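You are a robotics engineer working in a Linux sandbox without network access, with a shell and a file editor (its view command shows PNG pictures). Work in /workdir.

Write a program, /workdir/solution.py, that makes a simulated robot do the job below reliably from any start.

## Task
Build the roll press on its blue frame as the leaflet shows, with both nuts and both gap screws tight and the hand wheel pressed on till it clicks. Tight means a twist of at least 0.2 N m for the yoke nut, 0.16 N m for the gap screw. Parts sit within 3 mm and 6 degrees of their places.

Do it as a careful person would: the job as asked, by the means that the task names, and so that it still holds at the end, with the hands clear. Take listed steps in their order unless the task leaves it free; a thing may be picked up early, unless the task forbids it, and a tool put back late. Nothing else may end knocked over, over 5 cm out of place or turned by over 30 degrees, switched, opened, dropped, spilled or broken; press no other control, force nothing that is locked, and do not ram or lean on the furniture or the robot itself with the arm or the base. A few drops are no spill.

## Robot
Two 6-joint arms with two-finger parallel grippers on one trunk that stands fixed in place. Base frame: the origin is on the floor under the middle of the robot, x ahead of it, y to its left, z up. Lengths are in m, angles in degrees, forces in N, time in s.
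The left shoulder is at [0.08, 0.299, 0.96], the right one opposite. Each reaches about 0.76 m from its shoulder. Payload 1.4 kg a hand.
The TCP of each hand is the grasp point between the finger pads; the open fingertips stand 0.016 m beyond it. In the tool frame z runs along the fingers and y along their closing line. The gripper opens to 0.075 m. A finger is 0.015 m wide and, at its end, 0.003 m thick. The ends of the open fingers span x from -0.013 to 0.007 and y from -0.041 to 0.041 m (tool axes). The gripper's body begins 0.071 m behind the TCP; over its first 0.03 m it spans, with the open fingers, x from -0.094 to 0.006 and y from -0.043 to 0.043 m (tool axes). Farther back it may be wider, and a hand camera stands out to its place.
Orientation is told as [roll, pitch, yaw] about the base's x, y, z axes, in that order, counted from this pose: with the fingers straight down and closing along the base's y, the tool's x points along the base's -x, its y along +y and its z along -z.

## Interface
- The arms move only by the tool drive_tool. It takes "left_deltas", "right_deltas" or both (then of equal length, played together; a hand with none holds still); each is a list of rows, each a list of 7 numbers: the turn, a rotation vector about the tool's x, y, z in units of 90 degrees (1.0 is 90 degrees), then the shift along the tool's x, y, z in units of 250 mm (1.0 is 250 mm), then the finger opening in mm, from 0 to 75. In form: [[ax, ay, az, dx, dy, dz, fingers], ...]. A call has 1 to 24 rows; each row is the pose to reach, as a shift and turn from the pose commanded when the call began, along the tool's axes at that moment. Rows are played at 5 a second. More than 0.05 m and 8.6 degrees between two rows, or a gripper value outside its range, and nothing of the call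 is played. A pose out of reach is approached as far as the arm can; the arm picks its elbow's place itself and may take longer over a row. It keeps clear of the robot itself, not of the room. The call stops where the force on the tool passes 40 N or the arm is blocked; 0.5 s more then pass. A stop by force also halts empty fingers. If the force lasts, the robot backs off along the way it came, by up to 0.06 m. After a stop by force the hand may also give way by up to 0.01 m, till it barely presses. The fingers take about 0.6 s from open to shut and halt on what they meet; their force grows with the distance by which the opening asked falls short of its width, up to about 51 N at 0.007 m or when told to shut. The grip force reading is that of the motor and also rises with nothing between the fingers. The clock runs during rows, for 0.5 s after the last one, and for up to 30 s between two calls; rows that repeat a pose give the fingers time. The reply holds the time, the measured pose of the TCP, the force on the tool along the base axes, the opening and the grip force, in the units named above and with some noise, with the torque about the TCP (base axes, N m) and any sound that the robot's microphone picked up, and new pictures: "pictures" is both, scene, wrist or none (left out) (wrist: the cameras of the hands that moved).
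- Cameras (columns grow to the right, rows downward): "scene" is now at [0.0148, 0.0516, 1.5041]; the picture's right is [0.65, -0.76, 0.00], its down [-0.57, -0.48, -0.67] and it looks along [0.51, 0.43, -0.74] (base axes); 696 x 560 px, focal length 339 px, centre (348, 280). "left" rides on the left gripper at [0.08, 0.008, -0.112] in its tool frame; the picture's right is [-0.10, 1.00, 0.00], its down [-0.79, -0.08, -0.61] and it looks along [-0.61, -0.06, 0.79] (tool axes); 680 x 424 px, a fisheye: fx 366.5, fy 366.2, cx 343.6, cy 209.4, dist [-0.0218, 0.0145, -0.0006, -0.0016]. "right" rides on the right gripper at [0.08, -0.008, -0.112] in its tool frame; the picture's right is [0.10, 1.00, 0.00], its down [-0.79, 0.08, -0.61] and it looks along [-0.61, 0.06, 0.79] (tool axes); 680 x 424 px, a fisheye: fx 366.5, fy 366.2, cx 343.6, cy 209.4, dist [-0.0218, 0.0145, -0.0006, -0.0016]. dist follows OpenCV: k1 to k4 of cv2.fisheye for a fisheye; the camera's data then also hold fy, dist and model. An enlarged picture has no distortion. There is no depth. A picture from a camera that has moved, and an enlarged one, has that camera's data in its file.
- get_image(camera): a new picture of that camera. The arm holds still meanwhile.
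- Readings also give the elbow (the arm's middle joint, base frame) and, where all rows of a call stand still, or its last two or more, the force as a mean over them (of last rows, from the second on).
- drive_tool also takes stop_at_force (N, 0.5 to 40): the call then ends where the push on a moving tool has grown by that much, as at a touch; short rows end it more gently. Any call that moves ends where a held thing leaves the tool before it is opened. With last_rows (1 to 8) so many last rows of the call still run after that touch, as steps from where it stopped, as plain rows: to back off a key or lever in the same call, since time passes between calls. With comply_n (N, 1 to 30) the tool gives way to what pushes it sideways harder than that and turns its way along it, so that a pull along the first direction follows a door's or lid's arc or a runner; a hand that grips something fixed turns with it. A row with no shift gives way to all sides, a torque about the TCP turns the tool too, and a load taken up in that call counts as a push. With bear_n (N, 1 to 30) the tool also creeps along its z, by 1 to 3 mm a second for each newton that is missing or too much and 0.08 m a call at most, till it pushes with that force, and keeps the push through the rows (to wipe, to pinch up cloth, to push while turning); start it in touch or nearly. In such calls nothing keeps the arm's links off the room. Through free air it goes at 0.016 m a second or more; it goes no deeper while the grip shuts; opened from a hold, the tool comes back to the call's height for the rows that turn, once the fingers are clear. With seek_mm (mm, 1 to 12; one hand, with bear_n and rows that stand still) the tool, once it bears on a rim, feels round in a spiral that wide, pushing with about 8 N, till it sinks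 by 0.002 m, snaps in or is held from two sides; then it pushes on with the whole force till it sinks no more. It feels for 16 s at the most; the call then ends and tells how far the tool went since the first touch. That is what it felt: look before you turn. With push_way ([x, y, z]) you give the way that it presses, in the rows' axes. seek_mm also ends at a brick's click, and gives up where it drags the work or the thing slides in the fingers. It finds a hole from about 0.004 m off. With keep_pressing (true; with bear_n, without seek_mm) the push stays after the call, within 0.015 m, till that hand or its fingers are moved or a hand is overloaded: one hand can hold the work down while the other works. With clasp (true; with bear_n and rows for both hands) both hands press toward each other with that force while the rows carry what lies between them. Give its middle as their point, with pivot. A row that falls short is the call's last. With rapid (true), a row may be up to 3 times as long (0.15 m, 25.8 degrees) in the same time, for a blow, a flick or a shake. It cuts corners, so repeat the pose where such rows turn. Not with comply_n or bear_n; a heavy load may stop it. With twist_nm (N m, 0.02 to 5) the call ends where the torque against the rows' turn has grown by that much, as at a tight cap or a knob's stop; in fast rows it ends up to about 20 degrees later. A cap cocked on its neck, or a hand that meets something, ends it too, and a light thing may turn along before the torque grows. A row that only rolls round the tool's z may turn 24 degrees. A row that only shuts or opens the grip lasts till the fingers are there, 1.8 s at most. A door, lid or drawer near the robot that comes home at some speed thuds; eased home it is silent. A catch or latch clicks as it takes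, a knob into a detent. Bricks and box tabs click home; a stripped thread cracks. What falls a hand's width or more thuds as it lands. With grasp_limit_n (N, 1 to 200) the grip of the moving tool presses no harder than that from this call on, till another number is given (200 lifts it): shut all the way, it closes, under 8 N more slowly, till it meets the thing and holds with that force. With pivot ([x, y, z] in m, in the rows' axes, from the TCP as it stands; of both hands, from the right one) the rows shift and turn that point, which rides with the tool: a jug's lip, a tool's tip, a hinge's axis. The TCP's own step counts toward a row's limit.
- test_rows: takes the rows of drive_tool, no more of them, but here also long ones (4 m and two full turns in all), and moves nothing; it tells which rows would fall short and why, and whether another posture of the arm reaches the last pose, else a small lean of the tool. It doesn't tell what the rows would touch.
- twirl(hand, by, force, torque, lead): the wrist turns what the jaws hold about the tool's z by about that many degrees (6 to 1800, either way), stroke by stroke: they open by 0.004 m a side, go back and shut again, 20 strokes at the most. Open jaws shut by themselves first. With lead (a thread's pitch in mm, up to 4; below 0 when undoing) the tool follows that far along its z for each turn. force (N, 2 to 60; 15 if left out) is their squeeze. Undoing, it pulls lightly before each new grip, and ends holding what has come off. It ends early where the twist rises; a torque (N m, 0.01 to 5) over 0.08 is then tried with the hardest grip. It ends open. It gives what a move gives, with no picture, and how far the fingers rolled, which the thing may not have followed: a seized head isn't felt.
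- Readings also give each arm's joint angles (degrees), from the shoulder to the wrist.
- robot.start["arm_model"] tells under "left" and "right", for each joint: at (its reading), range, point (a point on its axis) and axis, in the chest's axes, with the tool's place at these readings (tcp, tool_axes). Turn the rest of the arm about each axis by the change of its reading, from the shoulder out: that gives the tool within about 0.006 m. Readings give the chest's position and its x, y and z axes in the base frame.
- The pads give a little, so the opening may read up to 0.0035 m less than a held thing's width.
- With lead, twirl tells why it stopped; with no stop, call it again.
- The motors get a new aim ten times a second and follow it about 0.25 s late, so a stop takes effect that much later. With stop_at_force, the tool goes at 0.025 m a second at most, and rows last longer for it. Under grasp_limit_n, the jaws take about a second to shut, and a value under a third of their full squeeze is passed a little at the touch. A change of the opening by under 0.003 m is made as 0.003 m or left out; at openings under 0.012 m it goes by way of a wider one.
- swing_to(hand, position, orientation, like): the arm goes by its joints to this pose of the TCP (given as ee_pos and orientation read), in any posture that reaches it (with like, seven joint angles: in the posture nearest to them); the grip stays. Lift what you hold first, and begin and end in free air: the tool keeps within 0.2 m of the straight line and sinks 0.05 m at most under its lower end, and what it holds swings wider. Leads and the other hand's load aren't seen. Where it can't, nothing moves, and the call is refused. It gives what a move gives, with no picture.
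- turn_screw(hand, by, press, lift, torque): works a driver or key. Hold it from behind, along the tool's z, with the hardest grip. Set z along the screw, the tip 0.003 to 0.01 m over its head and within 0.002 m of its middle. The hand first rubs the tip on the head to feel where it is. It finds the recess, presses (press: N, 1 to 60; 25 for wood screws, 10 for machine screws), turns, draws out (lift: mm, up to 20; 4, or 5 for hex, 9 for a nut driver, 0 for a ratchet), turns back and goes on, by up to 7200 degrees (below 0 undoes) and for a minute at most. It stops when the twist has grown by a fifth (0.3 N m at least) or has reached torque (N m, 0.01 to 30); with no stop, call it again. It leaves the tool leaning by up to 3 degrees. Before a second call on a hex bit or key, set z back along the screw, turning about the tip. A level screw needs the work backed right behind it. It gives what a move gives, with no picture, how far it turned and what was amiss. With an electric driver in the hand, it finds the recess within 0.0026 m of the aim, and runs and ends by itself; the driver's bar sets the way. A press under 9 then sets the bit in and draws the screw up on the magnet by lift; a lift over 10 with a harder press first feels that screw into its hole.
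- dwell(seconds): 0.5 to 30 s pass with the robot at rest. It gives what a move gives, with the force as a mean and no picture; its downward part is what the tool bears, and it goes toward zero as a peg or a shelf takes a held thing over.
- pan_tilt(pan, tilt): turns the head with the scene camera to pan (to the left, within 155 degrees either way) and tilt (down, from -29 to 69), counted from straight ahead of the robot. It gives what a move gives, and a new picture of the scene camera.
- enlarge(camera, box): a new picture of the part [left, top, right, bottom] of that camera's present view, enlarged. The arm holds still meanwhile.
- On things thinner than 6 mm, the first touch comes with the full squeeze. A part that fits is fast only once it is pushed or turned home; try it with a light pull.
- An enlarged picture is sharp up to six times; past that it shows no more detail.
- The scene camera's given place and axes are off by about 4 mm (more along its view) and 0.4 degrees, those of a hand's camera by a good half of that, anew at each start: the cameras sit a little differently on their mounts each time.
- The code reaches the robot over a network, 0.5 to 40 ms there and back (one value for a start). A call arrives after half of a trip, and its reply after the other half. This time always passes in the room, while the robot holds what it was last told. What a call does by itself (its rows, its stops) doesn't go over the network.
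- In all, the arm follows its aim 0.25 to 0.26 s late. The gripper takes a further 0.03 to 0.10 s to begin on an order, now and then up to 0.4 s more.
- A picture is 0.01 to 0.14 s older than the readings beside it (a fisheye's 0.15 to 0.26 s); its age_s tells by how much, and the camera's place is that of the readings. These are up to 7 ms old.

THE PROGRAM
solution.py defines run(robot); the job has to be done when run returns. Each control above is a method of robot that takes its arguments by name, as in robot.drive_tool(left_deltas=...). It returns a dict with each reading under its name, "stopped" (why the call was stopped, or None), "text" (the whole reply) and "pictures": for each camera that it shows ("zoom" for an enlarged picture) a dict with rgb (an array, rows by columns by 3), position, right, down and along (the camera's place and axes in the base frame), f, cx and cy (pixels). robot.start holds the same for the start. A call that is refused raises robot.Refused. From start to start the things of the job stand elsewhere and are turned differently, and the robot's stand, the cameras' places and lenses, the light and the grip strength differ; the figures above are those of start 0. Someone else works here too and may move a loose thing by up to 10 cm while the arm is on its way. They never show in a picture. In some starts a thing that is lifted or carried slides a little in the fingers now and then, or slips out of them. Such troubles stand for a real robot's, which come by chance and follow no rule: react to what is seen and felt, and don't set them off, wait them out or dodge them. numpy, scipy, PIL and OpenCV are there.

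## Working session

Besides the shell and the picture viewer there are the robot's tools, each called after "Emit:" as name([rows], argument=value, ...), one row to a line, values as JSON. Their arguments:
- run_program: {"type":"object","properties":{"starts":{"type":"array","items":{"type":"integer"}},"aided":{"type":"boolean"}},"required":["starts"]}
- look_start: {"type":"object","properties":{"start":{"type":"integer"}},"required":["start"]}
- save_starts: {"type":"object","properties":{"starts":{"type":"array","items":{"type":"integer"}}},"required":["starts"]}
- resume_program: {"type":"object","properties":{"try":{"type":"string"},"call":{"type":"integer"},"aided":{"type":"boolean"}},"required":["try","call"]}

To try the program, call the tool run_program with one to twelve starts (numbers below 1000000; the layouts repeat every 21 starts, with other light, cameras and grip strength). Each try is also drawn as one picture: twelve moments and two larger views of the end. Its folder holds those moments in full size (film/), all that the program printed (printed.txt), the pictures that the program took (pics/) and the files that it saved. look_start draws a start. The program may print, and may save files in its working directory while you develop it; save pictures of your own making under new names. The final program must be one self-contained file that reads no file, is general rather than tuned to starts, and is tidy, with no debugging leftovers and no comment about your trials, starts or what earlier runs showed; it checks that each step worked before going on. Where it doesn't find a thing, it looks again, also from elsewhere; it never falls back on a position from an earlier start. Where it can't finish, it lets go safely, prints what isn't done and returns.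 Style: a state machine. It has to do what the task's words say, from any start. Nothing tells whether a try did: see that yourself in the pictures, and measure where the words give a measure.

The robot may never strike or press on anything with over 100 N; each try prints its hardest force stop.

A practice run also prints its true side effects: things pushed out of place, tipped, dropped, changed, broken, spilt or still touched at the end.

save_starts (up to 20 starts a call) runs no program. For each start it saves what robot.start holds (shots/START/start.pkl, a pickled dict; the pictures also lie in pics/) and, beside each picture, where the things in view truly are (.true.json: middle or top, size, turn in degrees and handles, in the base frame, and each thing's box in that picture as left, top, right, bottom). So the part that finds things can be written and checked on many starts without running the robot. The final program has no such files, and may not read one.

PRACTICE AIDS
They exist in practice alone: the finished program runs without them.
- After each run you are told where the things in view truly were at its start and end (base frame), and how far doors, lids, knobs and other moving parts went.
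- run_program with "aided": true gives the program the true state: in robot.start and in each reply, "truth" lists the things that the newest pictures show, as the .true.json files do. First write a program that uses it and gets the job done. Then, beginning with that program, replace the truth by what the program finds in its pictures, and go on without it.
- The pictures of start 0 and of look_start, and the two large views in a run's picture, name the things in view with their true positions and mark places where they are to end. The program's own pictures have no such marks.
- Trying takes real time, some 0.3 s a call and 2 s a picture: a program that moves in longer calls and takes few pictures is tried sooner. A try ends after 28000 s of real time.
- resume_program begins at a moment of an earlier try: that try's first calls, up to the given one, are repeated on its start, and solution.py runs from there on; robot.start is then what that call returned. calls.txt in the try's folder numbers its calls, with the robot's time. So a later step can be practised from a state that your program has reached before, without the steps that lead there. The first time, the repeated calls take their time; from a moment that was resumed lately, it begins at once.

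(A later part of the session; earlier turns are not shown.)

View /workdir/w/m1.png

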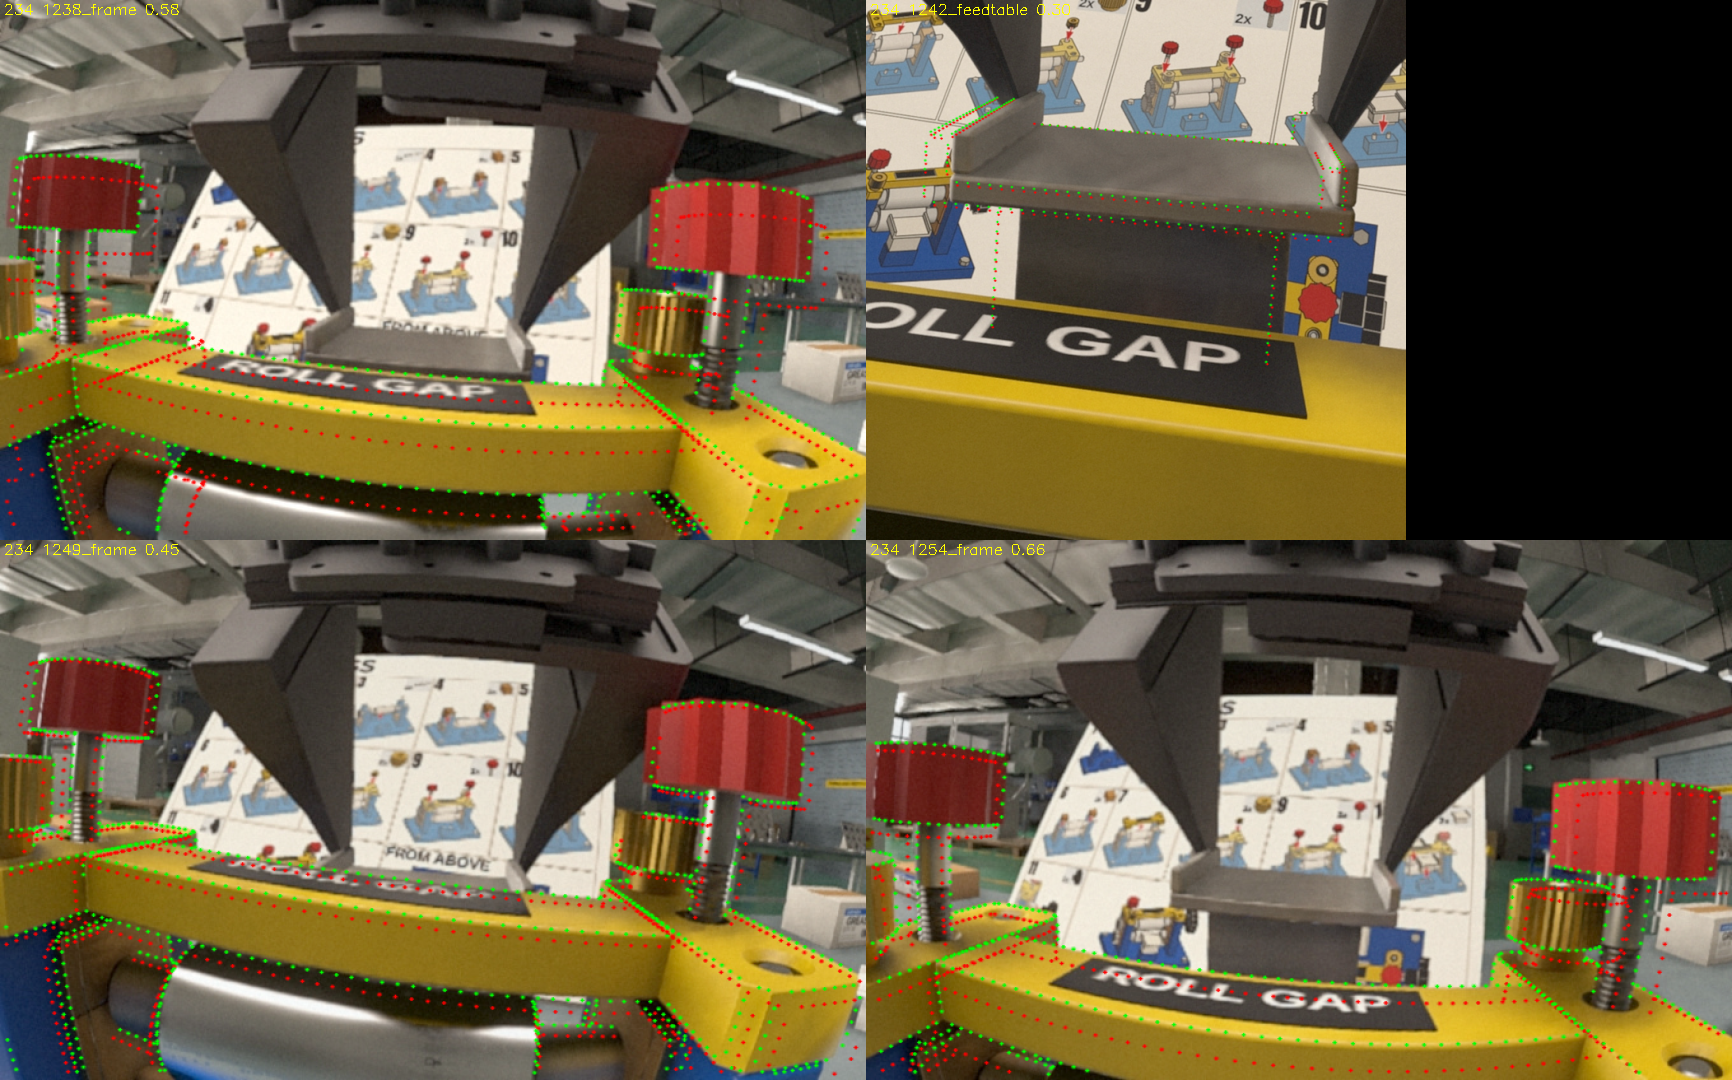

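```bash
cd /workdir; wc -l src/*.py; cat src/f_arm.py
```

```text
    81 src/a_geom.py
   193 src/b_shape.py
   178 src/c_models.py
   257 src/d_vision.py
    83 src/e_arm.py
   122 src/e_parts.py
   328 src/f_arm.py
   238 src/g_find.py
   372 src/h_plan.py
   760 src/j_job.py
  2612 total
# ---------------------------------------------------------------- moving an arm

class Trouble(Exception):
    """A step did not work."""


FRICTION = np.array([0.42, 0.34, 0.1, 0.85, 0.88, 0.9]) * DEG  # how far each joint trails its aim, unloaded
FRICTION_RISE = np.array([0.12, 0.117, 0.155, 0.33, 0.33, 0.33]) * DEG  # and how much farther for each N m
MASSES = [(1, (0, 0, 0.13), 1.47), (2, (0.12, 0, 0.054), 0.98), (3, (0.055, 0, 0), 0.47), (4, (0.03, 0, 0), 0.4),
          (5, (0.09, 0, -0.005), 0.75)]  # link, place on it, kg
STIFFNESS = np.array([80.0, 80, 80, 10, 10, 10])  # of the motors, N m per radian
RIGIDITY = np.array([1500.0, 1500, 1500, 400, 200, 200])  # of the links, whose bending no reading shows
PLAY = 0.21 * DEG  # half of the first joint's backlash, which no reading shows either
SCATTER = np.array([0.2, 0.25, 0.2, 0.2, 0.15, 0.15]) * DEG  # of a joint's smallest moves
STRAIGHTEST = FOREARM_BEND + 10 * DEG
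USUAL = np.array([0, 27, 94, 61, 90, 0]) * DEG
JOINT = np.eye(6)
ELBOW = np.array([0, -0.5, 1, -0.5, 0, 0])  # the joints' step that draws the hand in toward the shoulder

# What the pictures teach about an arm: where its base stands, the errors of its joint readings, the error
# of its camera's mount, a rest that changes with the posture, and where the first joint lies in its backlash.
BASE, OFFSETS, LENS, LOCAL, SLACK = slice(0, 3), slice(3, 9), slice(9, 15), slice(15, 21), 21
DOUBTS = np.r_[[8 * MM] * 3, np.array([1.5, 1.5, 1.5, 4, 3, 3]) * DEG, [2.5 * MM] * 3, [0.3 * DEG] * 3,
               [1.2 * MM] * 3, [0.2 * DEG] * 3, 0.15 * DEG]


class Load:
    """A part in a hand: its width between the fingers, and its pose as the hand camera sees it."""

    def __init__(self, kind, width, seen):
        self.kind, self.width, self.seen = kind, width, seen


class Arm:
    """One arm in the press frame's coordinates. It aims past each joint's friction, and learns its own errors."""

    def __init__(self, robot, hand):
        self.robot, self.hand, self.base = robot, hand, np.eye(4)
        self.lens = View(robot.start["pictures"][hand])
        self.mount = inv(read_pose(robot.start, hand)) @ self.lens.told
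        self.state, self.doubt = np.zeros(len(DOUBTS)), np.diag(DOUBTS ** 2)
        self.q, self.sag = read_joints(robot.start, hand), np.zeros(6)
        self.aim, self.aim_known = forward(hand, self.q), False
        self.opening, self.load, self.weight, self.centre = 75 * MM, None, 0.0, np.zeros(3)
        self.trims = np.zeros((2, 6))  # what the friction differs by, for rising and for falling angles
        self.bend = self.q[2]  # the angle that the elbow was last led to
        self.heard, self.trail = "", []  # the sounds so far, and the joint angles that it has lately passed through
        self.note(robot.start)

    # ---- where it is

    def stand(self, base):
        """Set where the robot stands. The readings are made to fit best in the usual posture, whatever the joints' errors."""
        self.base = base
        mix = np.eye(len(DOUBTS))
        mix[BASE, OFFSETS] = -self.slopes(USUAL)[:3]
        self.doubt = mix @ np.diag(DOUBTS ** 2) @ mix.T

    def angles(self, state=None):
        return self.q + self.sag + (self.state if state is None else state)[SLACK] * JOINT[0]

    def tool(self, q=None, state=None):
        q, x = self.angles(state) if q is None else q, self.state if state is None else state
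        return shifted(step_pose(self.base @ forward(self.hand, q + x[OFFSETS]), x[LOCAL]), x[BASE])

    def eye(self, state=None):
        """The camera's pose in tool axes."""
        return step_pose(self.mount, (self.state if state is None else state)[LENS])

    def camera(self, state=None):
        return self.tool(state=state) @ self.eye(state)

    def solve(self, T):
        """The joint angles for a tool pose or for many, and how far they keep from their limits (below 0: out of reach)."""
        x = self.state
        q, span = inverse(self.hand, inv(self.base) @ step_pose(shifted(T, -x[BASE]), -x[LOCAL]))
        q = q - x[OFFSETS]
        room = np.minimum(q - JOINT_RANGE[:, 0], JOINT_RANGE[:, 1] - q).min(-1)
        return q, np.min([room, 0.75 * (q[..., 2] - STRAIGHTEST), 100 * (UPPER_ARM + FOREARM - 1 * MM - span)], 0)

    def reaching(self, T, point):
        """The joint angles for a tool pose that is leant outward about a point as far as the arm's reach requires."""
        q, room = self.solve(np.array([turned(T, point, -lean * DEG * self.across()) for lean in np.arange(0, 2.5, 0.1)]))
        return q[np.argmax(np.r_[room[:-1], 1] > 0)]

    def across(self):
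        """The level direction at a right angle to the arm, to its left."""
        return self.slopes(self.q)[3:, 1]

    def stretch(self):
        """From 0 for a well bent elbow to 1 for a nearly straight one."""
        return float(ramp(-self.q[2], -55 * DEG, -30 * DEG))

    def slopes(self, q, point=None):
        """How a point of the tool and the tool's axes move with the joints, in the frame's axes."""
        J = np.kron(np.eye(2), self.base[:3, :3]) @ jacobian(self.hand, q + self.state[OFFSETS])
        if point is not None:
            J[:3] -= skew(point - self.tool(q)[:3, 3]) @ J[3:]
        return J

    def effort(self, q, push=0.0):
        """The joints' torques for the load in the hand and for a push (force and torque) of the tool."""
        lift = self.weight * EZ
        return self.slopes(q).T @ (np.r_[lift, np.cross(self.tool(q)[:3, :3] @ self.centre, lift)] + push)

    def friction(self, q, push=0.0):
        frames, axes = links(self.hand, q + self.state[OFFSETS])
        torques = self.effort(q, push)
        for link, place, mass in MASSES:
            for j in range(link + 1):
                torques[j] += np.cross(apply(frames[link], place) - frames[j][:3, 3], 9.81 * mass * EZ) @ axes[j]
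        return FRICTION + FRICTION_RISE * np.abs(torques) + (self.trims[0] - self.trims[1]) / 2

    def note(self, reply, way=()):
        """Take in a reply; `way` lists the first joint's angles on the way there."""
        q = read_joints(reply, self.hand)
        turns = np.diff([self.q[0], *way, q[0]])
        keep = np.ones(len(DOUBTS))
        keep[LOCAL] = np.exp(-norm(q - self.q))
        self.state = self.state * keep
        for turn in turns:
            slack = self.state[SLACK]
            self.state[SLACK] = np.clip(slack - turn, min(slack, -PLAY), max(slack, PLAY))
        if np.abs(turns[-3:]).max() > 1.5 * DEG:
            self.state[SLACK] *= 0.3
        keep[SLACK] = np.exp(-(np.abs(turns).sum() / (0.8 * DEG)) ** 2)
        self.doubt = self.doubt * np.outer(keep, keep) + np.diag((1 - keep ** 2) * DOUBTS ** 2)
        self.q, self.sag, self.width = q, -self.effort(q) / RIGIDITY, reply[self.hand + "_grip_width"]
        self.force = self.base[:3, :3] @ reply.get(self.hand + "_mean force", reply[self.hand + "_ft_force"])
        self.torque = self.base[:3, :3] @ reply[self.hand + "_ft_torque"]
        self.stopped, self.moving = reply.get("stopped"), True
        self.trail = self.trail[-200:] + [q]
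        self.heard += str(reply.get("heard", ""))
        if self.stopped:
            self.aim, self.aim_known = forward(self.hand, q), False
        if self.load and (self.width < 3 * MM or "left the tool" in str(self.stopped)):
            self.unload()
            raise Trouble("a part slipped out of the fingers")
        if self.load and self.width < self.load.width - 6 * MM:
            self.load.width = self.width
            raise Trouble("a part turned in the fingers")

    # ---- what it holds

    def take(self, kind, hold):
        """The fingers have shut on a part, with the tool at `hold` in the part's axes."""
        self.load = Load(kind, self.width, inv(hold @ self.eye()))
        self.weight, self.centre = kind.weight, apply(inv(hold), kind.centre)

    def unload(self):
        self.load, self.weight = None, 0.0

    def hold(self):
        return inv(self.eye() @ self.load.seen)

    def held(self):
        return self.camera() @ self.load.seen

    # ---- moving

    def swing(self, q):
        """Go by the robot's own path."""
        T = forward(self.hand, q)
        reply = self.robot.swing_to(hand=self.hand, position=T[:3, 3].tolist(), orientation=told_orientation(T))
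        self.aim, self.aim_known, self.bend = T, True, q[2]
        self.note(reply)

    def anchor(self):
        """Where the motors' aim is in doubt, as after a stop, set it anew."""
        if not self.aim_known:
            self.swing(self.resting(self.angles()))

    def wait(self):
        before = self.tool()
        self.note(self.robot.dwell(seconds=0.5))
        self.moving = norm((self.tool() - before)[:3, 3]) > 1.5 * MM
        trace("wait", self, drift=pose_step(before, self.tool()))  # DEV

    def send(self, aims, way=(), opening=None, **options):
        """Play aims for the motors, one a row; rows are added where they lie too far apart. The fingers move first."""
        last, rows = self.aim, [] if opening is None else [self.aim]
        self.opening = self.opening if opening is None else opening
        for q in aims:
            step = pose_step(last, forward(self.hand, q))
            n = int(max(np.linalg.norm(step.reshape(2, 3), axis=1) / (48 * MM, 8.4 * DEG))) + 1
            rows += [step_pose(last, step * (i + 1) / n) for i in range(n)]
            last = rows[-1]
        for chunk in np.array_split(range(len(rows)), (len(rows) + 23) // 24):
            steps = [pose_step(self.aim, rows[i]) for i in chunk]
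            deltas = [np.r_[step[3:] / (90 * DEG), step[:3] / 0.25, self.opening / MM].tolist() for step in steps]
            self.aim = rows[chunk[-1]]
            self.note(self.robot.drive_tool(**{self.hand + "_deltas": deltas}, **options), way)
            way = ()
            if self.stopped:
                break

    def resting(self, q):
        """The aim under which the joints stay at these angles. Friction bears part of a heavy load."""
        effort = self.effort(q)
        borne = 0.5 * ramp(self.weight, 4, 6) * np.sign(effort) * self.friction(q) * (0, 1, 1, 1, 0, 0)
        return self.aiming(q, 0) - borne

    def aiming(self, q, way, push=0.0):
        """The aim under which the joints, each moving its way, come to these angles."""
        return q + self.effort(q) / RIGIDITY + self.effort(q, push) / STIFFNESS + self.trims.mean(0) + way * self.friction(q, push)

    def leading(self, route, push=0.0):
        """For the steps of a route: which way each joint goes, the motors' angles, and the aims that bring them there."""
        steps = np.diff(route, axis=0)
        ways = np.sign(steps) * (np.abs(steps) > 0.01 * DEG) * (np.ptp(route, axis=0) > 0.04 * DEG)
        for before, way in zip(ways, ways[1:]):
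            way[way == 0] = before[way == 0]
        motors = route[1:] + np.where(ways[:, :1] == 0, -self.state[SLACK], ways[:, :1] * PLAY) * JOINT[0]
        return ways, motors, np.array([self.aiming(*row) for row in zip(motors, ways, np.broadcast_to(push, ways.shape))])

    def follow(self, route, push=0.0, free=True, **options):
        """Lead the joints through these angles, as near as the elbow allows, and leave them free of strain.
        A free move refines the trims. A stretched elbow slips easily; where it is to rest, it keeps its aim."""
        route = np.vstack([self.angles(), route])
        route[1:] += np.maximum(STRAIGHTEST - route[1:, 2:3], 0) * ELBOW
        self.bend = route[-1, 2] if np.ptp(route[:, 2]) > 0 else self.bend
        slip = self.stretch() * np.clip(route[-1, 2] - self.bend, -2 * DEG, 2 * DEG) * JOINT[2]
        ways, motors, aims = self.leading(route, push)
        if len(aims) > 1:
            aims = [aims[0] - route[1] + route[0], *aims, aims[-1]]
        trail = self.trail
        self.send([*aims, aims[-1], self.resting(motors[-1])] - slip, motors[:-1, 0], **options)
        if not self.stopped:
            self.trail = trail + list(route[1:-1]) + [self.q]
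        if free and not self.stopped and np.abs(self.angles() - route[-1]).max() > 2 * DEG:
            self.wait()
        trace("follow", self, route=route, ways=ways, push=push, trims=self.trims.copy())  # DEV
        if free and not self.stopped and np.abs(self.angles() - route[-1]).max() > (3.5 + 3 * self.stretch()) * DEG:
            self.aim_known = False
            self.anchor()
        elif free and not self.stopped:
            stuck = np.abs(self.angles() - route[0]) < 0.04 * DEG
            short = np.clip(motors[-1] - self.q - self.sag, -0.5 * DEG, 0.5 * DEG)
            change = (0.5 * short + 0.05 * DEG * stuck * ways[-1]) * (1 if len(ways) == 1 else 0.5)
            self.trims = np.clip(self.trims + change * np.array([ways[-1] > 0, ways[-1] < 0]), -1.2 * DEG, 1.2 * DEG)

    def line(self, T, stride=12 * MM):
        """The joint angles along the straight way to a pose."""
        start = self.tool()
        step = pose_step(start, T)
        n = int(max(norm(step[:3]) / stride, norm(step[3:]) / (4 * DEG))) + 1
        return [self.solve(step_pose(start, step * (i + 1) / n))[0] for i in range(n)]

    def go(self, T, stride=12 * MM, **options):
        self.follow(self.line(T, stride), **options)

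    def miss(self, T, point):
        """The shift of a point that rides with the tool (given at the goal), and the turn, that are left to do."""
        D = T @ inv(self.tool())
        return np.r_[point - apply(inv(D), point), rotvec(D[:3, :3])]

    def settle(self, T, point, weights, tries, more=4):
        """Creep up on a pose until the weighted miss is under 1 (after so many tries, a little more will do),
        and tell the miss that is left. Each move scatters, so few joints take part."""
        for moves in range(tries + more + 1):
            error = weights @ self.miss(T, point)
            if norm(error) < (1 if moves < tries else 1.6) or moves == tries + more:
                trace("settled", self, miss=self.miss(T, point), size=norm(error), tries=moves)  # DEV
                return norm(error)
            q = self.angles()
            J, stretched = weights @ self.slopes(q, point), 0.7 * DEG * self.stretch() * JOINT[2]
            choices = []
            for code in range(1, 64):
                part = (code >> np.arange(6)) % 2 > 0
                step = np.zeros(6)
                step[part] = np.linalg.lstsq(J[:, part], error, rcond=None)[0]
                scatter = (J[:, part] * (SCATTER + stretched + 0.1 * np.abs(step))[part]) ** 2
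                choices.append((norm(error - J @ step) ** 2 + 0.15 * scatter.sum(), code, step))
            self.follow([q + min(choices)[2]])

    def grip(self, opening, **options):
        self.opening = float(np.clip(opening, 0, 75 * MM))
        row = [0.0] * 6 + [self.opening / MM]
        self.note(self.robot.drive_tool(**{self.hand + "_deltas": [row] * 2}, **options))
        trace("grip", self)  # DEV

    # ---- looking

    def picture(self, points, least):
        extent = self.lens.extent
        uv = np.zeros((1, 2)) if points is None else np.clip(self.lens.at(self.camera()).project(points), 0, extent)
        if points is None or np.ptp(uv[:, 0]) > 0.9 * extent[0]:
            return View(self.robot.get_image(camera=self.hand)["pictures"][self.hand], self.camera())
        half = np.clip(np.ptp(uv, axis=0).max(), least, extent[1] - 4) / 2
        middle = np.clip((uv.min(0) + uv.max(0)) / 2, half, extent - half)
        box = np.r_[middle - half, middle + half].astype(int).tolist()
        return View(self.robot.enlarge(camera=self.hand, box=box)["pictures"]["zoom"], self.camera())

    def look(self, points=None, least=110):
        """A picture of the hand camera at rest: all of it, or enlarged to the part that holds the points."""
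        for _ in range(3):
            if self.moving:
                self.wait()
        return self.picture(points, least)

    def locate(self, view, shape, T, doubt, blockers, search, least, guesses=()):
        """Fit a thing that stands near the pose T; a good fit also improves the arm's calibration.
        The thing's own doubt grows where it is found unlikely far from T."""
        def apparent(state):
            return view.T @ inv(self.camera(state)) @ T

        def slopes(state):
            at = apparent(state)
            return np.array([pose_step(at, apparent(state + 1e-6 * e)) for e in np.eye(len(state))]).T * 1e6

        H = slopes(self.state)
        prior = np.linalg.inv(H @ self.doubt @ H.T + doubt)
        fit = search_pose(shape, T, prior, view, blockers, search, guesses)
        if fit.share < least:
            return fit
        step = pose_step(T, fit.T)
        noise = doubt * max(1, step @ prior @ step / 15) ** 2 + np.linalg.inv(fit.info - prior + spread(100, 100)) + np.linalg.inv(spread(0.15, 0.03))
        state = self.state
        for _ in range(3):
            H = slopes(state)
            surprise = np.linalg.solve(H @ self.doubt @ H.T + noise, pose_step(apparent(state), fit.T) + H @ (state - self.state))
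            state = self.state + self.doubt @ H.T @ surprise
        trace("locate", self, share=fit.share, step=pose_step(T, fit.T), chi=surprise @ (H @ self.doubt @ H.T + noise) @ surprise)  # DEV
        self.doubt = self.doubt - self.doubt @ H.T @ np.linalg.solve(H @ self.doubt @ H.T + noise, H @ self.doubt)
        self.state = state
        fit.T = self.camera() @ inv(view.T) @ fit.T
        view.T = self.camera()
        return fit
```

```bash
cd /workdir; sed -n 1,420p src/j_job.py
```

```text
# ---------------------------------------------------------------- the job

PARKED, LEANING = np.array([[0, 10, 95, 60, 90, 0], [25, 42, 62, 50, 90, 0]]) * DEG
PATIENCE = 8  # the setbacks at one step after which the job is given up
STANDOFF = 5 * MM  # how far before its guides a part is lined up
# Where its guides are tried if it does not go in at once: along the hand's reach and along its closing line.
FEELERS = np.array([(0, 0), (0, 0), (1.5, 0), (-1.5, 0), (0, 1), (0, -1), (3, 0), (-3, 0), (4.5, 0), (-4.5, 0)]) * MM
# A table's way over its pins: how far beyond them, as seen from the shoulder, how high over them, and the push.
SWEEP = np.array([(-3, 7, 0), (-3.5, 4, 0), (-3.5, 1.5, 0), (-3.2, 0, 0.5), (-2.8, 0, 1.2)] + [(x, 0, 1.5) for x in np.arange(-2.25, 7, 0.75)])
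PITCH = 1.25 * MM
TIGHT = {NUT: 0.2, SCREW: 0.16}
DRAG, FREE_TWIST = 0.1, 0.1  # what the joints' friction adds to the reading of a twist, and the most that a free thread takes
NEARLY_DOWN = 3 * MM


def tolerance(across, along, turn, line, axle=np.zeros(3)):
    """Weights for a miss: so much across a line, so much along it, and so much of a turn count as 1.
    A turn about the axle matters little."""
    weights = np.zeros((6, 6))
    weights[:3, :3] = (np.eye(3) - np.outer(line, line)) / across + np.outer(line, line) / along
    weights[3:, 3:] = (np.eye(3) - 0.7 * np.outer(axle, axle)) / turn
    return weights


def carried_over(T, doubt):
    """A pose's covariance, given in some axes, in the axes of T as seen from those."""
    R = T[:3, :3].T
    A = np.block([[R, -R @ skew(T[:3, 3])], [np.zeros((3, 3)), R]])
    return A @ doubt @ A.T


def fit_in_guides(view, seat, blockers):
    """The best fit of a part that is in its seat or on its way there; in doubt, the seated one."""
    kind = seat.kind
    info = np.linalg.inv(np.linalg.inv(spread((0.5, 0.5, 1.5), 1)) + np.outer(kind.spin, kind.spin) * (8 * DEG) ** 2)
    rises = np.arange(0, seat.entry + 4 * MM, 3 * MM)
    fits = [search_pose(kind.shape, seat.at(rise), info, view, blockers, 0, kind.spins) for rise in rises]
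    fit = max(fits, key=lambda f: f.merit + 0.08 * (seat.rise(f.T) < 2.5 * MM))
    note("check", seat.name, round(fit.share, 2), fit.count, pose_step(seat.T, fit.T) / UNITS, round(fits[0].merit, 2), round(max(f.merit for f in fits[2:]), 2))  # DEV
    return fit


def pushing(force):
    return np.r_[force, 0, 0, 0]


class Job:
    """A state machine: each state is a method that returns the next one. A step that fails raises Trouble."""

    def __init__(self, robot):
        self.robot = robot
        self.hands, self.arms = [Arm(robot, hand) for hand in SIDE], []  # all arms, and those that reach the frame
        self.seats = press_seats()  # the ones that are still empty
        self.pan = robot.start["head pan, tilt"][0]
        self.bench = self.wide = self.busy = self.move = self.winding = None
        self.height = None  # how far the nut or screw that is on its thread has still to go
        self.troubles, self.failed, self.searched = [], [], False

    def run(self, state):
        while state and len(self.troubles) < PATIENCE + 5:
            checkpoint(self, state)  # DEV
            try:
                state = state()
            except (Trouble, ValueError, self.robot.Refused) as trouble:
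                note("TROUBLE", traceback.format_exc() if isinstance(trouble, ValueError) else trouble)  # DEV
                self.troubles.append(str(trouble))
                state = self.recover
        if self.seats:
            print(f"Stopped: {self.troubles[-1]}. Not done: {', '.join(seat.name for seat in self.seats)}.")
        else:
            print("The roll press is built.")

    def recover(self):
        """Get the hand free, then go on from what is seen."""
        arm, move = self.busy, self.move
        if move:
            self.failed.append((move.arm, move.grip))
            move.arm.aim_known = False
        if arm and arm.load:
            return self.put_back if len(self.troubles) < PATIENCE + 2 else self.let_go
        if arm and arm.opening < arm.width - 2 * MM:
            arm.grip(arm.width + 6 * MM)
        if len(self.troubles) >= PATIENCE:
            return self.finish
        if self.bench is None:
            return self.begin
        return self.inspect if self.height is not None or move and self.over_seat(move.arm) else self.survey

    def let_go(self):
        """Lower a part that can be brought nowhere until it rests on what is under it, and leave it there."""
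        arm = self.busy
        height = lowest(arm.load.kind.shape, arm.held())
        arm.anchor()
        arm.go(shifted(arm.tool(), -height * EZ), free=False, stop_at_force=8)
        arm.unload()
        arm.grip(arm.width + 8 * MM)
        arm.anchor()
        arm.go(shifted(arm.tool(), 50 * MM * EZ))
        return self.finish

    def finish(self):
        self.park()

    # ---- moving about

    def parked(self, arm):
        return PARKED + JOINT[0] * (-SIDE[arm.hand] * self.pan - 80) * DEG

    def travel(self, arm, goal):
        """Take an arm, with what it holds, to a tool pose or to joint angles; the other arm makes room first."""
        if self.busy not in (None, arm):
            self.park()
        arm.aim_known &= arm is self.busy and arm.load is not None
        self.busy = arm
        for berth in (15 * MM, 20 * MM, 45 * MM):
            arm.anchor()
            arm.follow(passage(arm, arm.solve(goal)[0] if goal.ndim == 2 else goal, self.bench.solids(), berth))
            if not arm.stopped:
                return
            if berth > 15 * MM:
                arm.anchor()
                arm.follow(way_back(arm, 60 * MM), free=False)
        raise Trouble("the arm is held up on its way")

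    def park(self):
        if self.busy is not None:
            self.travel(self.busy, self.parked(self.busy))
            self.busy = None

    def blockers(self, arm=None, without=None):
        """What may hide things from a camera."""
        things = [(shape, T, -CHEST_MARGIN * MM if shape is CHEST else 0.5 * MM) for shape, T in self.bench.solids(without)]
        return things + ([(hand_shape(arm.hand, arm.width, False), arm.tool(), 1.5 * MM)] if arm else [])

    def least_share(self, kind):
        """How much of a part's outline a picture must confirm; less after each setback."""
        return max(0.3, kind.sure - 0.05 * len(self.troubles))

    # ---- getting to know the bench

    def begin(self):
        """Swing the arms out of the view and find the frame."""
        for arm in self.hands:
            arm.swing(self.parked(arm))
        for turn in (0, 45, -45, 90, -90):
            self.wide = View(self.robot.pan_tilt(pan=float(np.clip(self.pan + turn, -150, 150)), tilt=54)["pictures"]["scene"])
            frame = find_frame(self.robot, self.wide)
            if frame is not None:
                break
        else:
            raise Trouble("the blue frame is not to be seen")
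        self.wide.T = inv(frame) @ self.wide.told
        self.bench = Bench(inv(turned(frame, self.wide.told[:3, 3], np.cross(frame[:3, 2], EZ))), find_leaflet(self.wide))
        for arm in self.hands:
            arm.stand(self.bench.base)
        note("frame", frame[:3, 3], heading(frame) / DEG)  # DEV
        return self.survey

    def close_up(self, points):
        return enlarged(self.robot, self.wide, points)

    def take_stock(self, views, close_up, arm=None):
        """List the loose parts from these pictures; one that they do not show stays where it was last seen."""
        kinds, known, self.bench.parts = [seat.kind for seat in self.seats], self.bench.parts, []
        blockers = self.blockers(arm)
        found = detect(views, kinds, blockers)
        for part in [p for p in found if p.certain()] + known + found:
            places = sum(LOOKS[kind] is LOOKS[part.kind] for kind in kinds)
            if sum(LOOKS[p.kind] is LOOKS[part.kind] for p in self.bench.parts) < places and not any(map(part.overlaps, self.bench.parts)):
                self.bench.add(part)
        rolls = [part for part in self.bench.parts if part.kind in ROLLS]
        ends = [measure_roll(roll, close_up, blockers) if roll in found else float(roll.kind is UPPER_ROLL) for roll in rolls]
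        for roll, end in zip(rolls, ends):
            roll.kind = UPPER_ROLL if LOWER_ROLL not in kinds or end > (np.mean(ends) if len(ends) > 1 else 0.3) else LOWER_ROLL
        note("stock", len(self.bench.parts), "of", len(kinds), np.array(ends), [(p.kind.name[:6], np.round(p.middle()[:2] / MM).astype(int).tolist(), round(float(p.merit), 2)) + (() if p.stand or p.T[2, 2] > 0.9 else (p.T[2, :3].round(1).tolist(),)) for p in self.bench.parts if p in found and not any(norm(p.middle() - k.middle()) < 0.012 for k in known)])  # DEV

    def survey(self):
        """Look over the whole bench with the head camera."""
        self.park()
        size = np.diff(BENCH_AREA, axis=0)[0] / (2, 4)
        middles = [np.r_[BENCH_AREA[0] + size * (i + 0.5, j + 0.5), 0] for i in range(2) for j in range(4)]
        views = [self.close_up(around(middle, size / 2 + 0.02, (0, 0.04))) for middle in middles]
        keep_views(views)  # DEV
        self.take_stock(list(filter(None, views)), self.close_up)
        self.searched = False
        return self.choose if self.arms else self.calibrate

    def calibrate(self):
        """Each arm that reaches the frame looks at it from several sides."""
        useful = []
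        for arm in self.hands:
            views = [(0.06 * EZ, 0, 5, 0.38), (0.06 * EZ, 35, 5, 0.32), (0.06 * EZ, -35, 5, 0.32), (0.08 * EZ, 0, 40, 0.3)]
            if norm(apply(arm.base, shoulder(arm.hand))[:2]) > 0.7:
                continue
            fits = 0
            for target, *how in views:
                T = vantage(arm, target, self.bench.solids(), *how)
                if T is not None:
                    self.travel(arm, T)
                    search = (0.08, 0.03, 0.02, 0.02)[fits]
                    view = arm.look(around(np.zeros(3), 0.1 + search, (0, 0.12)))
                    fits += arm.locate(view, FRAME, np.eye(4), np.zeros((6, 6)), self.blockers(arm)[1:], search, 0.4).share >= 0.4
            if fits < 2:
                raise Trouble("a hand camera does not find the frame")
            useful.append(arm)
        if not useful:
            raise Trouble("the frame is out of reach")
        note("calibrated", [(a.hand, a.state[BASE] / MM, a.state[OFFSETS] / DEG) for a in useful])  # DEV
        self.arms = useful
        return self.choose

    def search(self):
        """Look for missing parts: behind each shoulder while that arm leans away, then with the hand cameras,
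        first where the last part was handled."""
        self.searched = True
        for arm in self.arms:
            shade = self.wide.on_level(self.wide.project(apply(arm.base, shoulder(arm.hand)) + 0.1 * EZ), 0)
            if (BENCH_AREA[0] < shade[:2]).all() and (shade[:2] < BENCH_AREA[1]).all():
                self.travel(arm, LEANING)
                views = [self.close_up(around(shade + y * EY, 0.15, (0, 0.04))) for y in (-0.08, 0.08)]
                keep_views(views)  # DEV
                self.take_stock(list(filter(None, views)), self.close_up, arm)
        near = self.move.part.middle() if self.move else np.zeros(3)
        spots = [np.array([x, y, 0]) for x in (-0.17, 0.1) for y in (-0.42, -0.17, 0.1, 0.35)]
        for spot in sorted(spots, key=lambda spot: norm((spot - near)[:2])):
            if len(self.bench.parts) >= len(self.seats):
                break
            arm = min(self.arms, key=lambda a: norm(apply(a.base, shoulder(a.hand)) - spot))
            poses = (vantage(arm, spot, self.bench.solids(), turn, -35, 0.33) for turn in (0, 45, -45, 90, -90))
            T = next((T for T in poses if T is not None), None)
            if T is not None:
                self.travel(arm, T)
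                view = arm.look()
                keep_views([view])  # DEV
                self.take_stock([view], arm.look, arm)
        return self.choose

    # ---- taking a part

    def choose(self):
        """Plan the next move."""
        if not self.seats or len(self.troubles) >= PATIENCE:
            return self.finish
        if len(self.bench.parts) < len(self.seats) and not self.searched:
            return self.search
        seat, self.move = self.seats[0], None
        parts = [part for part in self.bench.parts if part.kind is seat.kind]
        if not parts:
            raise Trouble(f"no {seat.kind.name} is to be seen")
        self.move = move = best_move(self.arms, parts, seat, self.bench, self.failed)
        if move is None:
            raise Trouble(f"no arm can bring the {seat.name} to its place")
        note("plan", seat.name, move.seat.name[:5], move.note, (move.part.T @ move.take)[:3, 2], (move.seat.T @ move.give)[:3, 2], move.release / MM)  # DEV
        return self.pick

    def sight_part(self, search, strictness):
        """Fit the part that is to be taken in a new picture; tells how far it lies from where it was thought to."""
        move = self.move
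        arm, part, kind, before = move.arm, move.part, move.part.kind, move.part.T
        view = arm.look(around(part.middle(), 0.8 * kind.shape.size + search, (-0.02, 0.02)))
        blockers, least = self.blockers(arm, part), strictness * self.least_share(kind)
        fit = arm.locate(view, kind.shape, before, kind.doubt(before, 3, 3, 0.7 if part.stand else 0.2), blockers, search, least, kind.guesses)
        note("part", kind.name, round(fit.share, 2), pose_step(before, fit.T) / UNITS)  # DEV
        if fit.share < least:
            self.bench.parts.remove(part)
            raise Trouble(f"the {kind.name} is not where it was seen")
        if kind is LOWER_ROLL and (long_end(view, fit.T, blockers) or 0) > 0.5:
            for roll in [p for p in self.bench.parts if p.kind in ROLLS]:
                roll.kind = UPPER_ROLL if roll is part else LOWER_ROLL
            raise Trouble("the roll under the hand is the upper one")
        part.T, grasp = kind.levelled(before, fit.T), before @ move.take
        move.take = kind.own_turn(part.T[:3, :3].T @ before[:3, :3]) @ move.take
        step = pose_step(grasp, part.T @ move.take)
        return norm(step[:3]) + 0.04 * norm(step[3:])

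    def pick(self):
        move = self.move
        arm, part = move.arm, move.part
        hover = hover_over(part.kind) * EZ
        arm.opening = move.grip.wide
        self.travel(arm, shifted(part.T @ move.take, hover))
        if self.sight_part(15 * MM, 1) > 15 * MM:
            self.troubles.append(f"the {part.kind.name} does not stay in its place")
            return self.choose
        above = shifted(part.T @ move.take, hover)
        if norm((above - arm.tool())[:2, 3]) > 4 * MM:
            arm.go(above)
        arm.go(part.T @ move.take)
        if self.sight_part(4 * MM, 0.75) > 8 * MM:
            self.troubles.append(f"the {part.kind.name} does not stay in its place")
            arm.go(shifted(arm.tool(), hover))
            return self.choose
        T = part.T @ move.take
        if arm.settle(T, T[:3, 3], tolerance(1.5 * MM, 1.5 * MM, 2 * DEG, EZ), 10) > 1.6:
            raise Trouble(f"the fingers do not get round the {part.kind.name}")
        arm.grip(0)
        note("width", arm.width / MM, move.grip.width / MM)  # DEV
        if abs(arm.width + 0.5 * MM - move.grip.width) > 3 * MM:
            raise Trouble(f"the grip on the {part.kind.name} failed")
        self.bench.parts.remove(part)
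        arm.take(part.kind, step_pose(move.take, pose_step(T, arm.tool()) * (1, 0, 1, 0, 1, 0)))
        arm.go(shifted(arm.tool(), hover))
        return self.carry

    # ---- bringing it

    def tool_for(self, rise):
        """The tool's pose that brings the held part to its seat, so far short of it."""
        move, hold = self.move, self.move.arm.hold()
        return move.seat.at(rise) @ move.seat.kind.own_turn(move.give[:3, :3] @ hold[:3, :3].T) @ hold

    def rise(self):
        return self.move.seat.rise(self.move.arm.held())

    def over_seat(self, arm):
        move = self.move
        return move.seat in self.seats and norm((move.seat.T @ move.give - arm.tool())[:2, 3]) < 40 * MM

    def landmark(self):
        """The shape by which a hand camera finds the frame at this stage, and the kinds of parts that it takes in."""
        kinds = [seat.kind for seat in self.seats]
        if kinds[0] is TABLE:
            return PRESS, [HALF, DOUBLE, YOKE, *ROLLS, *THREADED]
        return (FRAME, []) if YOKE in kinds else (YOKED, [YOKE])

    def sight_press(self, arm, seat, part, search):
        """Fit the frame in a new picture, around the seat that is being filled by a part with this pose.
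        Gives that picture, or None if it does not show the frame."""
        shape, kinds = self.landmark()
        scope, tries = around(apply(seat.at(seat.entry), seat.kind.shape.middle), 0.07, (-0.07, 0.03)), ((search, 0.3), (search + 12 * MM, 0.2))
        if shape is PRESS:  # the arm is at full stretch, where it bends and strays the most
            scope, tries = around(np.zeros(3), 0.075, (0.02, 0.14)), ((10 * MM, 0.38), (20 * MM, 0.3))
            arm.doubt[LOCAL, LOCAL] += np.linalg.inv(spread((3, 1.2, 3), 0.1))
        for reach, least in tries:
            others = [b for b in self.blockers(arm)[1:] if all(b[0] is not kind.shape for kind in kinds)]
            view = arm.look(scope)
            fit = arm.locate(view, shape, np.eye(4), np.zeros((6, 6)), others + [(seat.kind.shape, part, 2 * MM)], reach, least)
            if fit.share >= least:
                return view
            note("  poor frame", fit.share)  # DEV
            arm.doubt[LOCAL, LOCAL] += np.linalg.inv(spread(3, 0.2))
        return None

    def sight_frame(self, search=3 * MM):
        if not self.sight_press(self.move.arm, self.move.seat, self.move.arm.held(), search):
            raise Trouble("the hand camera does not find the frame")

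    def sight_held(self):
        """Fit the held part in a close picture, if need be as one that has slid or turned; tells whether it is seen."""
        arm, kind = self.move.arm, self.move.seat.kind
        T, grip, blockers = arm.held(), inv(arm.hold()), self.blockers(arm)
        nods = [inv(grip) @ turned(grip, 8 * MM * EZ, a * DEG * EY) for a in (-30, -20, -10, 10, 20, 30)]
        if seen_edges(kind.shape, T, arm.lens.at(arm.camera()), blockers)[4].sum() < 15:
            return False
        for margin, doubt, guesses in ((4 * MM, spread(2, (0.7, 2, 0.7)), []), (15 * MM, spread((6, 2, 6), (2, 15, 2)), nods)):
            view = arm.look(np.vstack([apply(shifted(T, margin * e), kind.shape.cloud) for e in (EZ, -EZ, EY, -EY, EX, -EX)]), 70)
            info = np.linalg.inv(carried_over(grip, np.linalg.inv(doubt)) + np.outer(kind.spin, kind.spin) * (8 * DEG) ** 2)
            fit = search_pose(kind.shape, arm.held(), info, view, self.blockers(arm), margin + MM, kind.guesses + guesses)
            note("held", round(fit.share, 2), fit.count, pose_step(arm.held(), fit.T) / UNITS)  # DEV
            if fit.share >= self.least_share(kind):
                arm.load.seen = inv(view.T) @ fit.T
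                return True
        return False

    def revise(self):
        """Make sure that the part can be put in as it now lies in the fingers."""
        seat = self.move.seat
        slide = pose_step(seat.T @ self.move.give, self.tool_for(0))
        if norm(slide[:3]) > 5 * MM or norm(slide[3:]) > 6 * DEG:
            move = revised_move(self.move, self.bench)
            note("revised", slide / UNITS, move and move.release / MM)  # DEV
            if move is None:
                raise Trouble(f"the {seat.name} has slid in the fingers")
            self.move = move

    def carry(self):
        arm, seat = self.move.arm, self.move.seat
        self.travel(arm, self.tool_for(seat.approach))
        if seat not in self.seats:
            return self.lay_down
        self.sight_frame(10 * MM)
        if not self.sight_held():
            raise Trouble(f"the {seat.name} is not seen in the fingers")
        self.revise()
        if seat.kind is TABLE:
            return self.slide_on
        weights = tolerance(1.5 * MM, 8 * MM, 2 * DEG, seat.way, seat.T[:3, :3] @ seat.kind.spin[3:])
        arm.settle(self.tool_for(seat.approach), seat.tip(seat.approach), weights, 3)
        return self.insert

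    def put_back(self):
        """Take a part that cannot be put in as it is held back to the bench."""
        move = self.move
        arm, part = move.arm, move.part
        if self.over_seat(arm):
            arm.anchor()
            arm.go(move.seat.at(move.seat.approach) @ move.give, free=False)
        self.move = best_set_down(move, self.bench)
        if self.move is None:
            arm.take(part.kind, move.take)
            self.move = Move(arm, move.grip, part, move.take, spare_seat(part.kind, part.T), move.take, 0.0)
        return self.carry

    def lay_down(self):
        """Set the part on the bench. One that has turned too far in the fingers is left to right itself there."""
        move = self.move
        arm, seat, seen = move.arm, move.seat, move.arm.load.seen
        self.sight_held()
        if Spot([arm], seat.kind, seat.T, self.bench.solids(), present_holds(arm)).best(move.grip)[0] == np.inf:
            arm.load.seen = seen
        arm.go(self.tool_for(8 * MM))
        arm.settle(self.tool_for(6 * MM), seat.tip(6 * MM), tolerance(3 * MM, 2 * MM, 2 * DEG, EZ), 3)
        self.advance(-2 * MM, 1.5)
        T = arm.held()
        arm.unload()
        arm.grip(move.grip.wide)
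        self.bench.add(Part(seat.kind, shifted(seat.T, (apply(T, seat.kind.shape.middle) - apply(seat.T, seat.kind.shape.middle)) * (1, 1, 0)),
                            move.part.stand if seat.T is move.part.T else None))
        arm.go(shifted(arm.tool(), seat.approach * EZ))
        return self.choose
```

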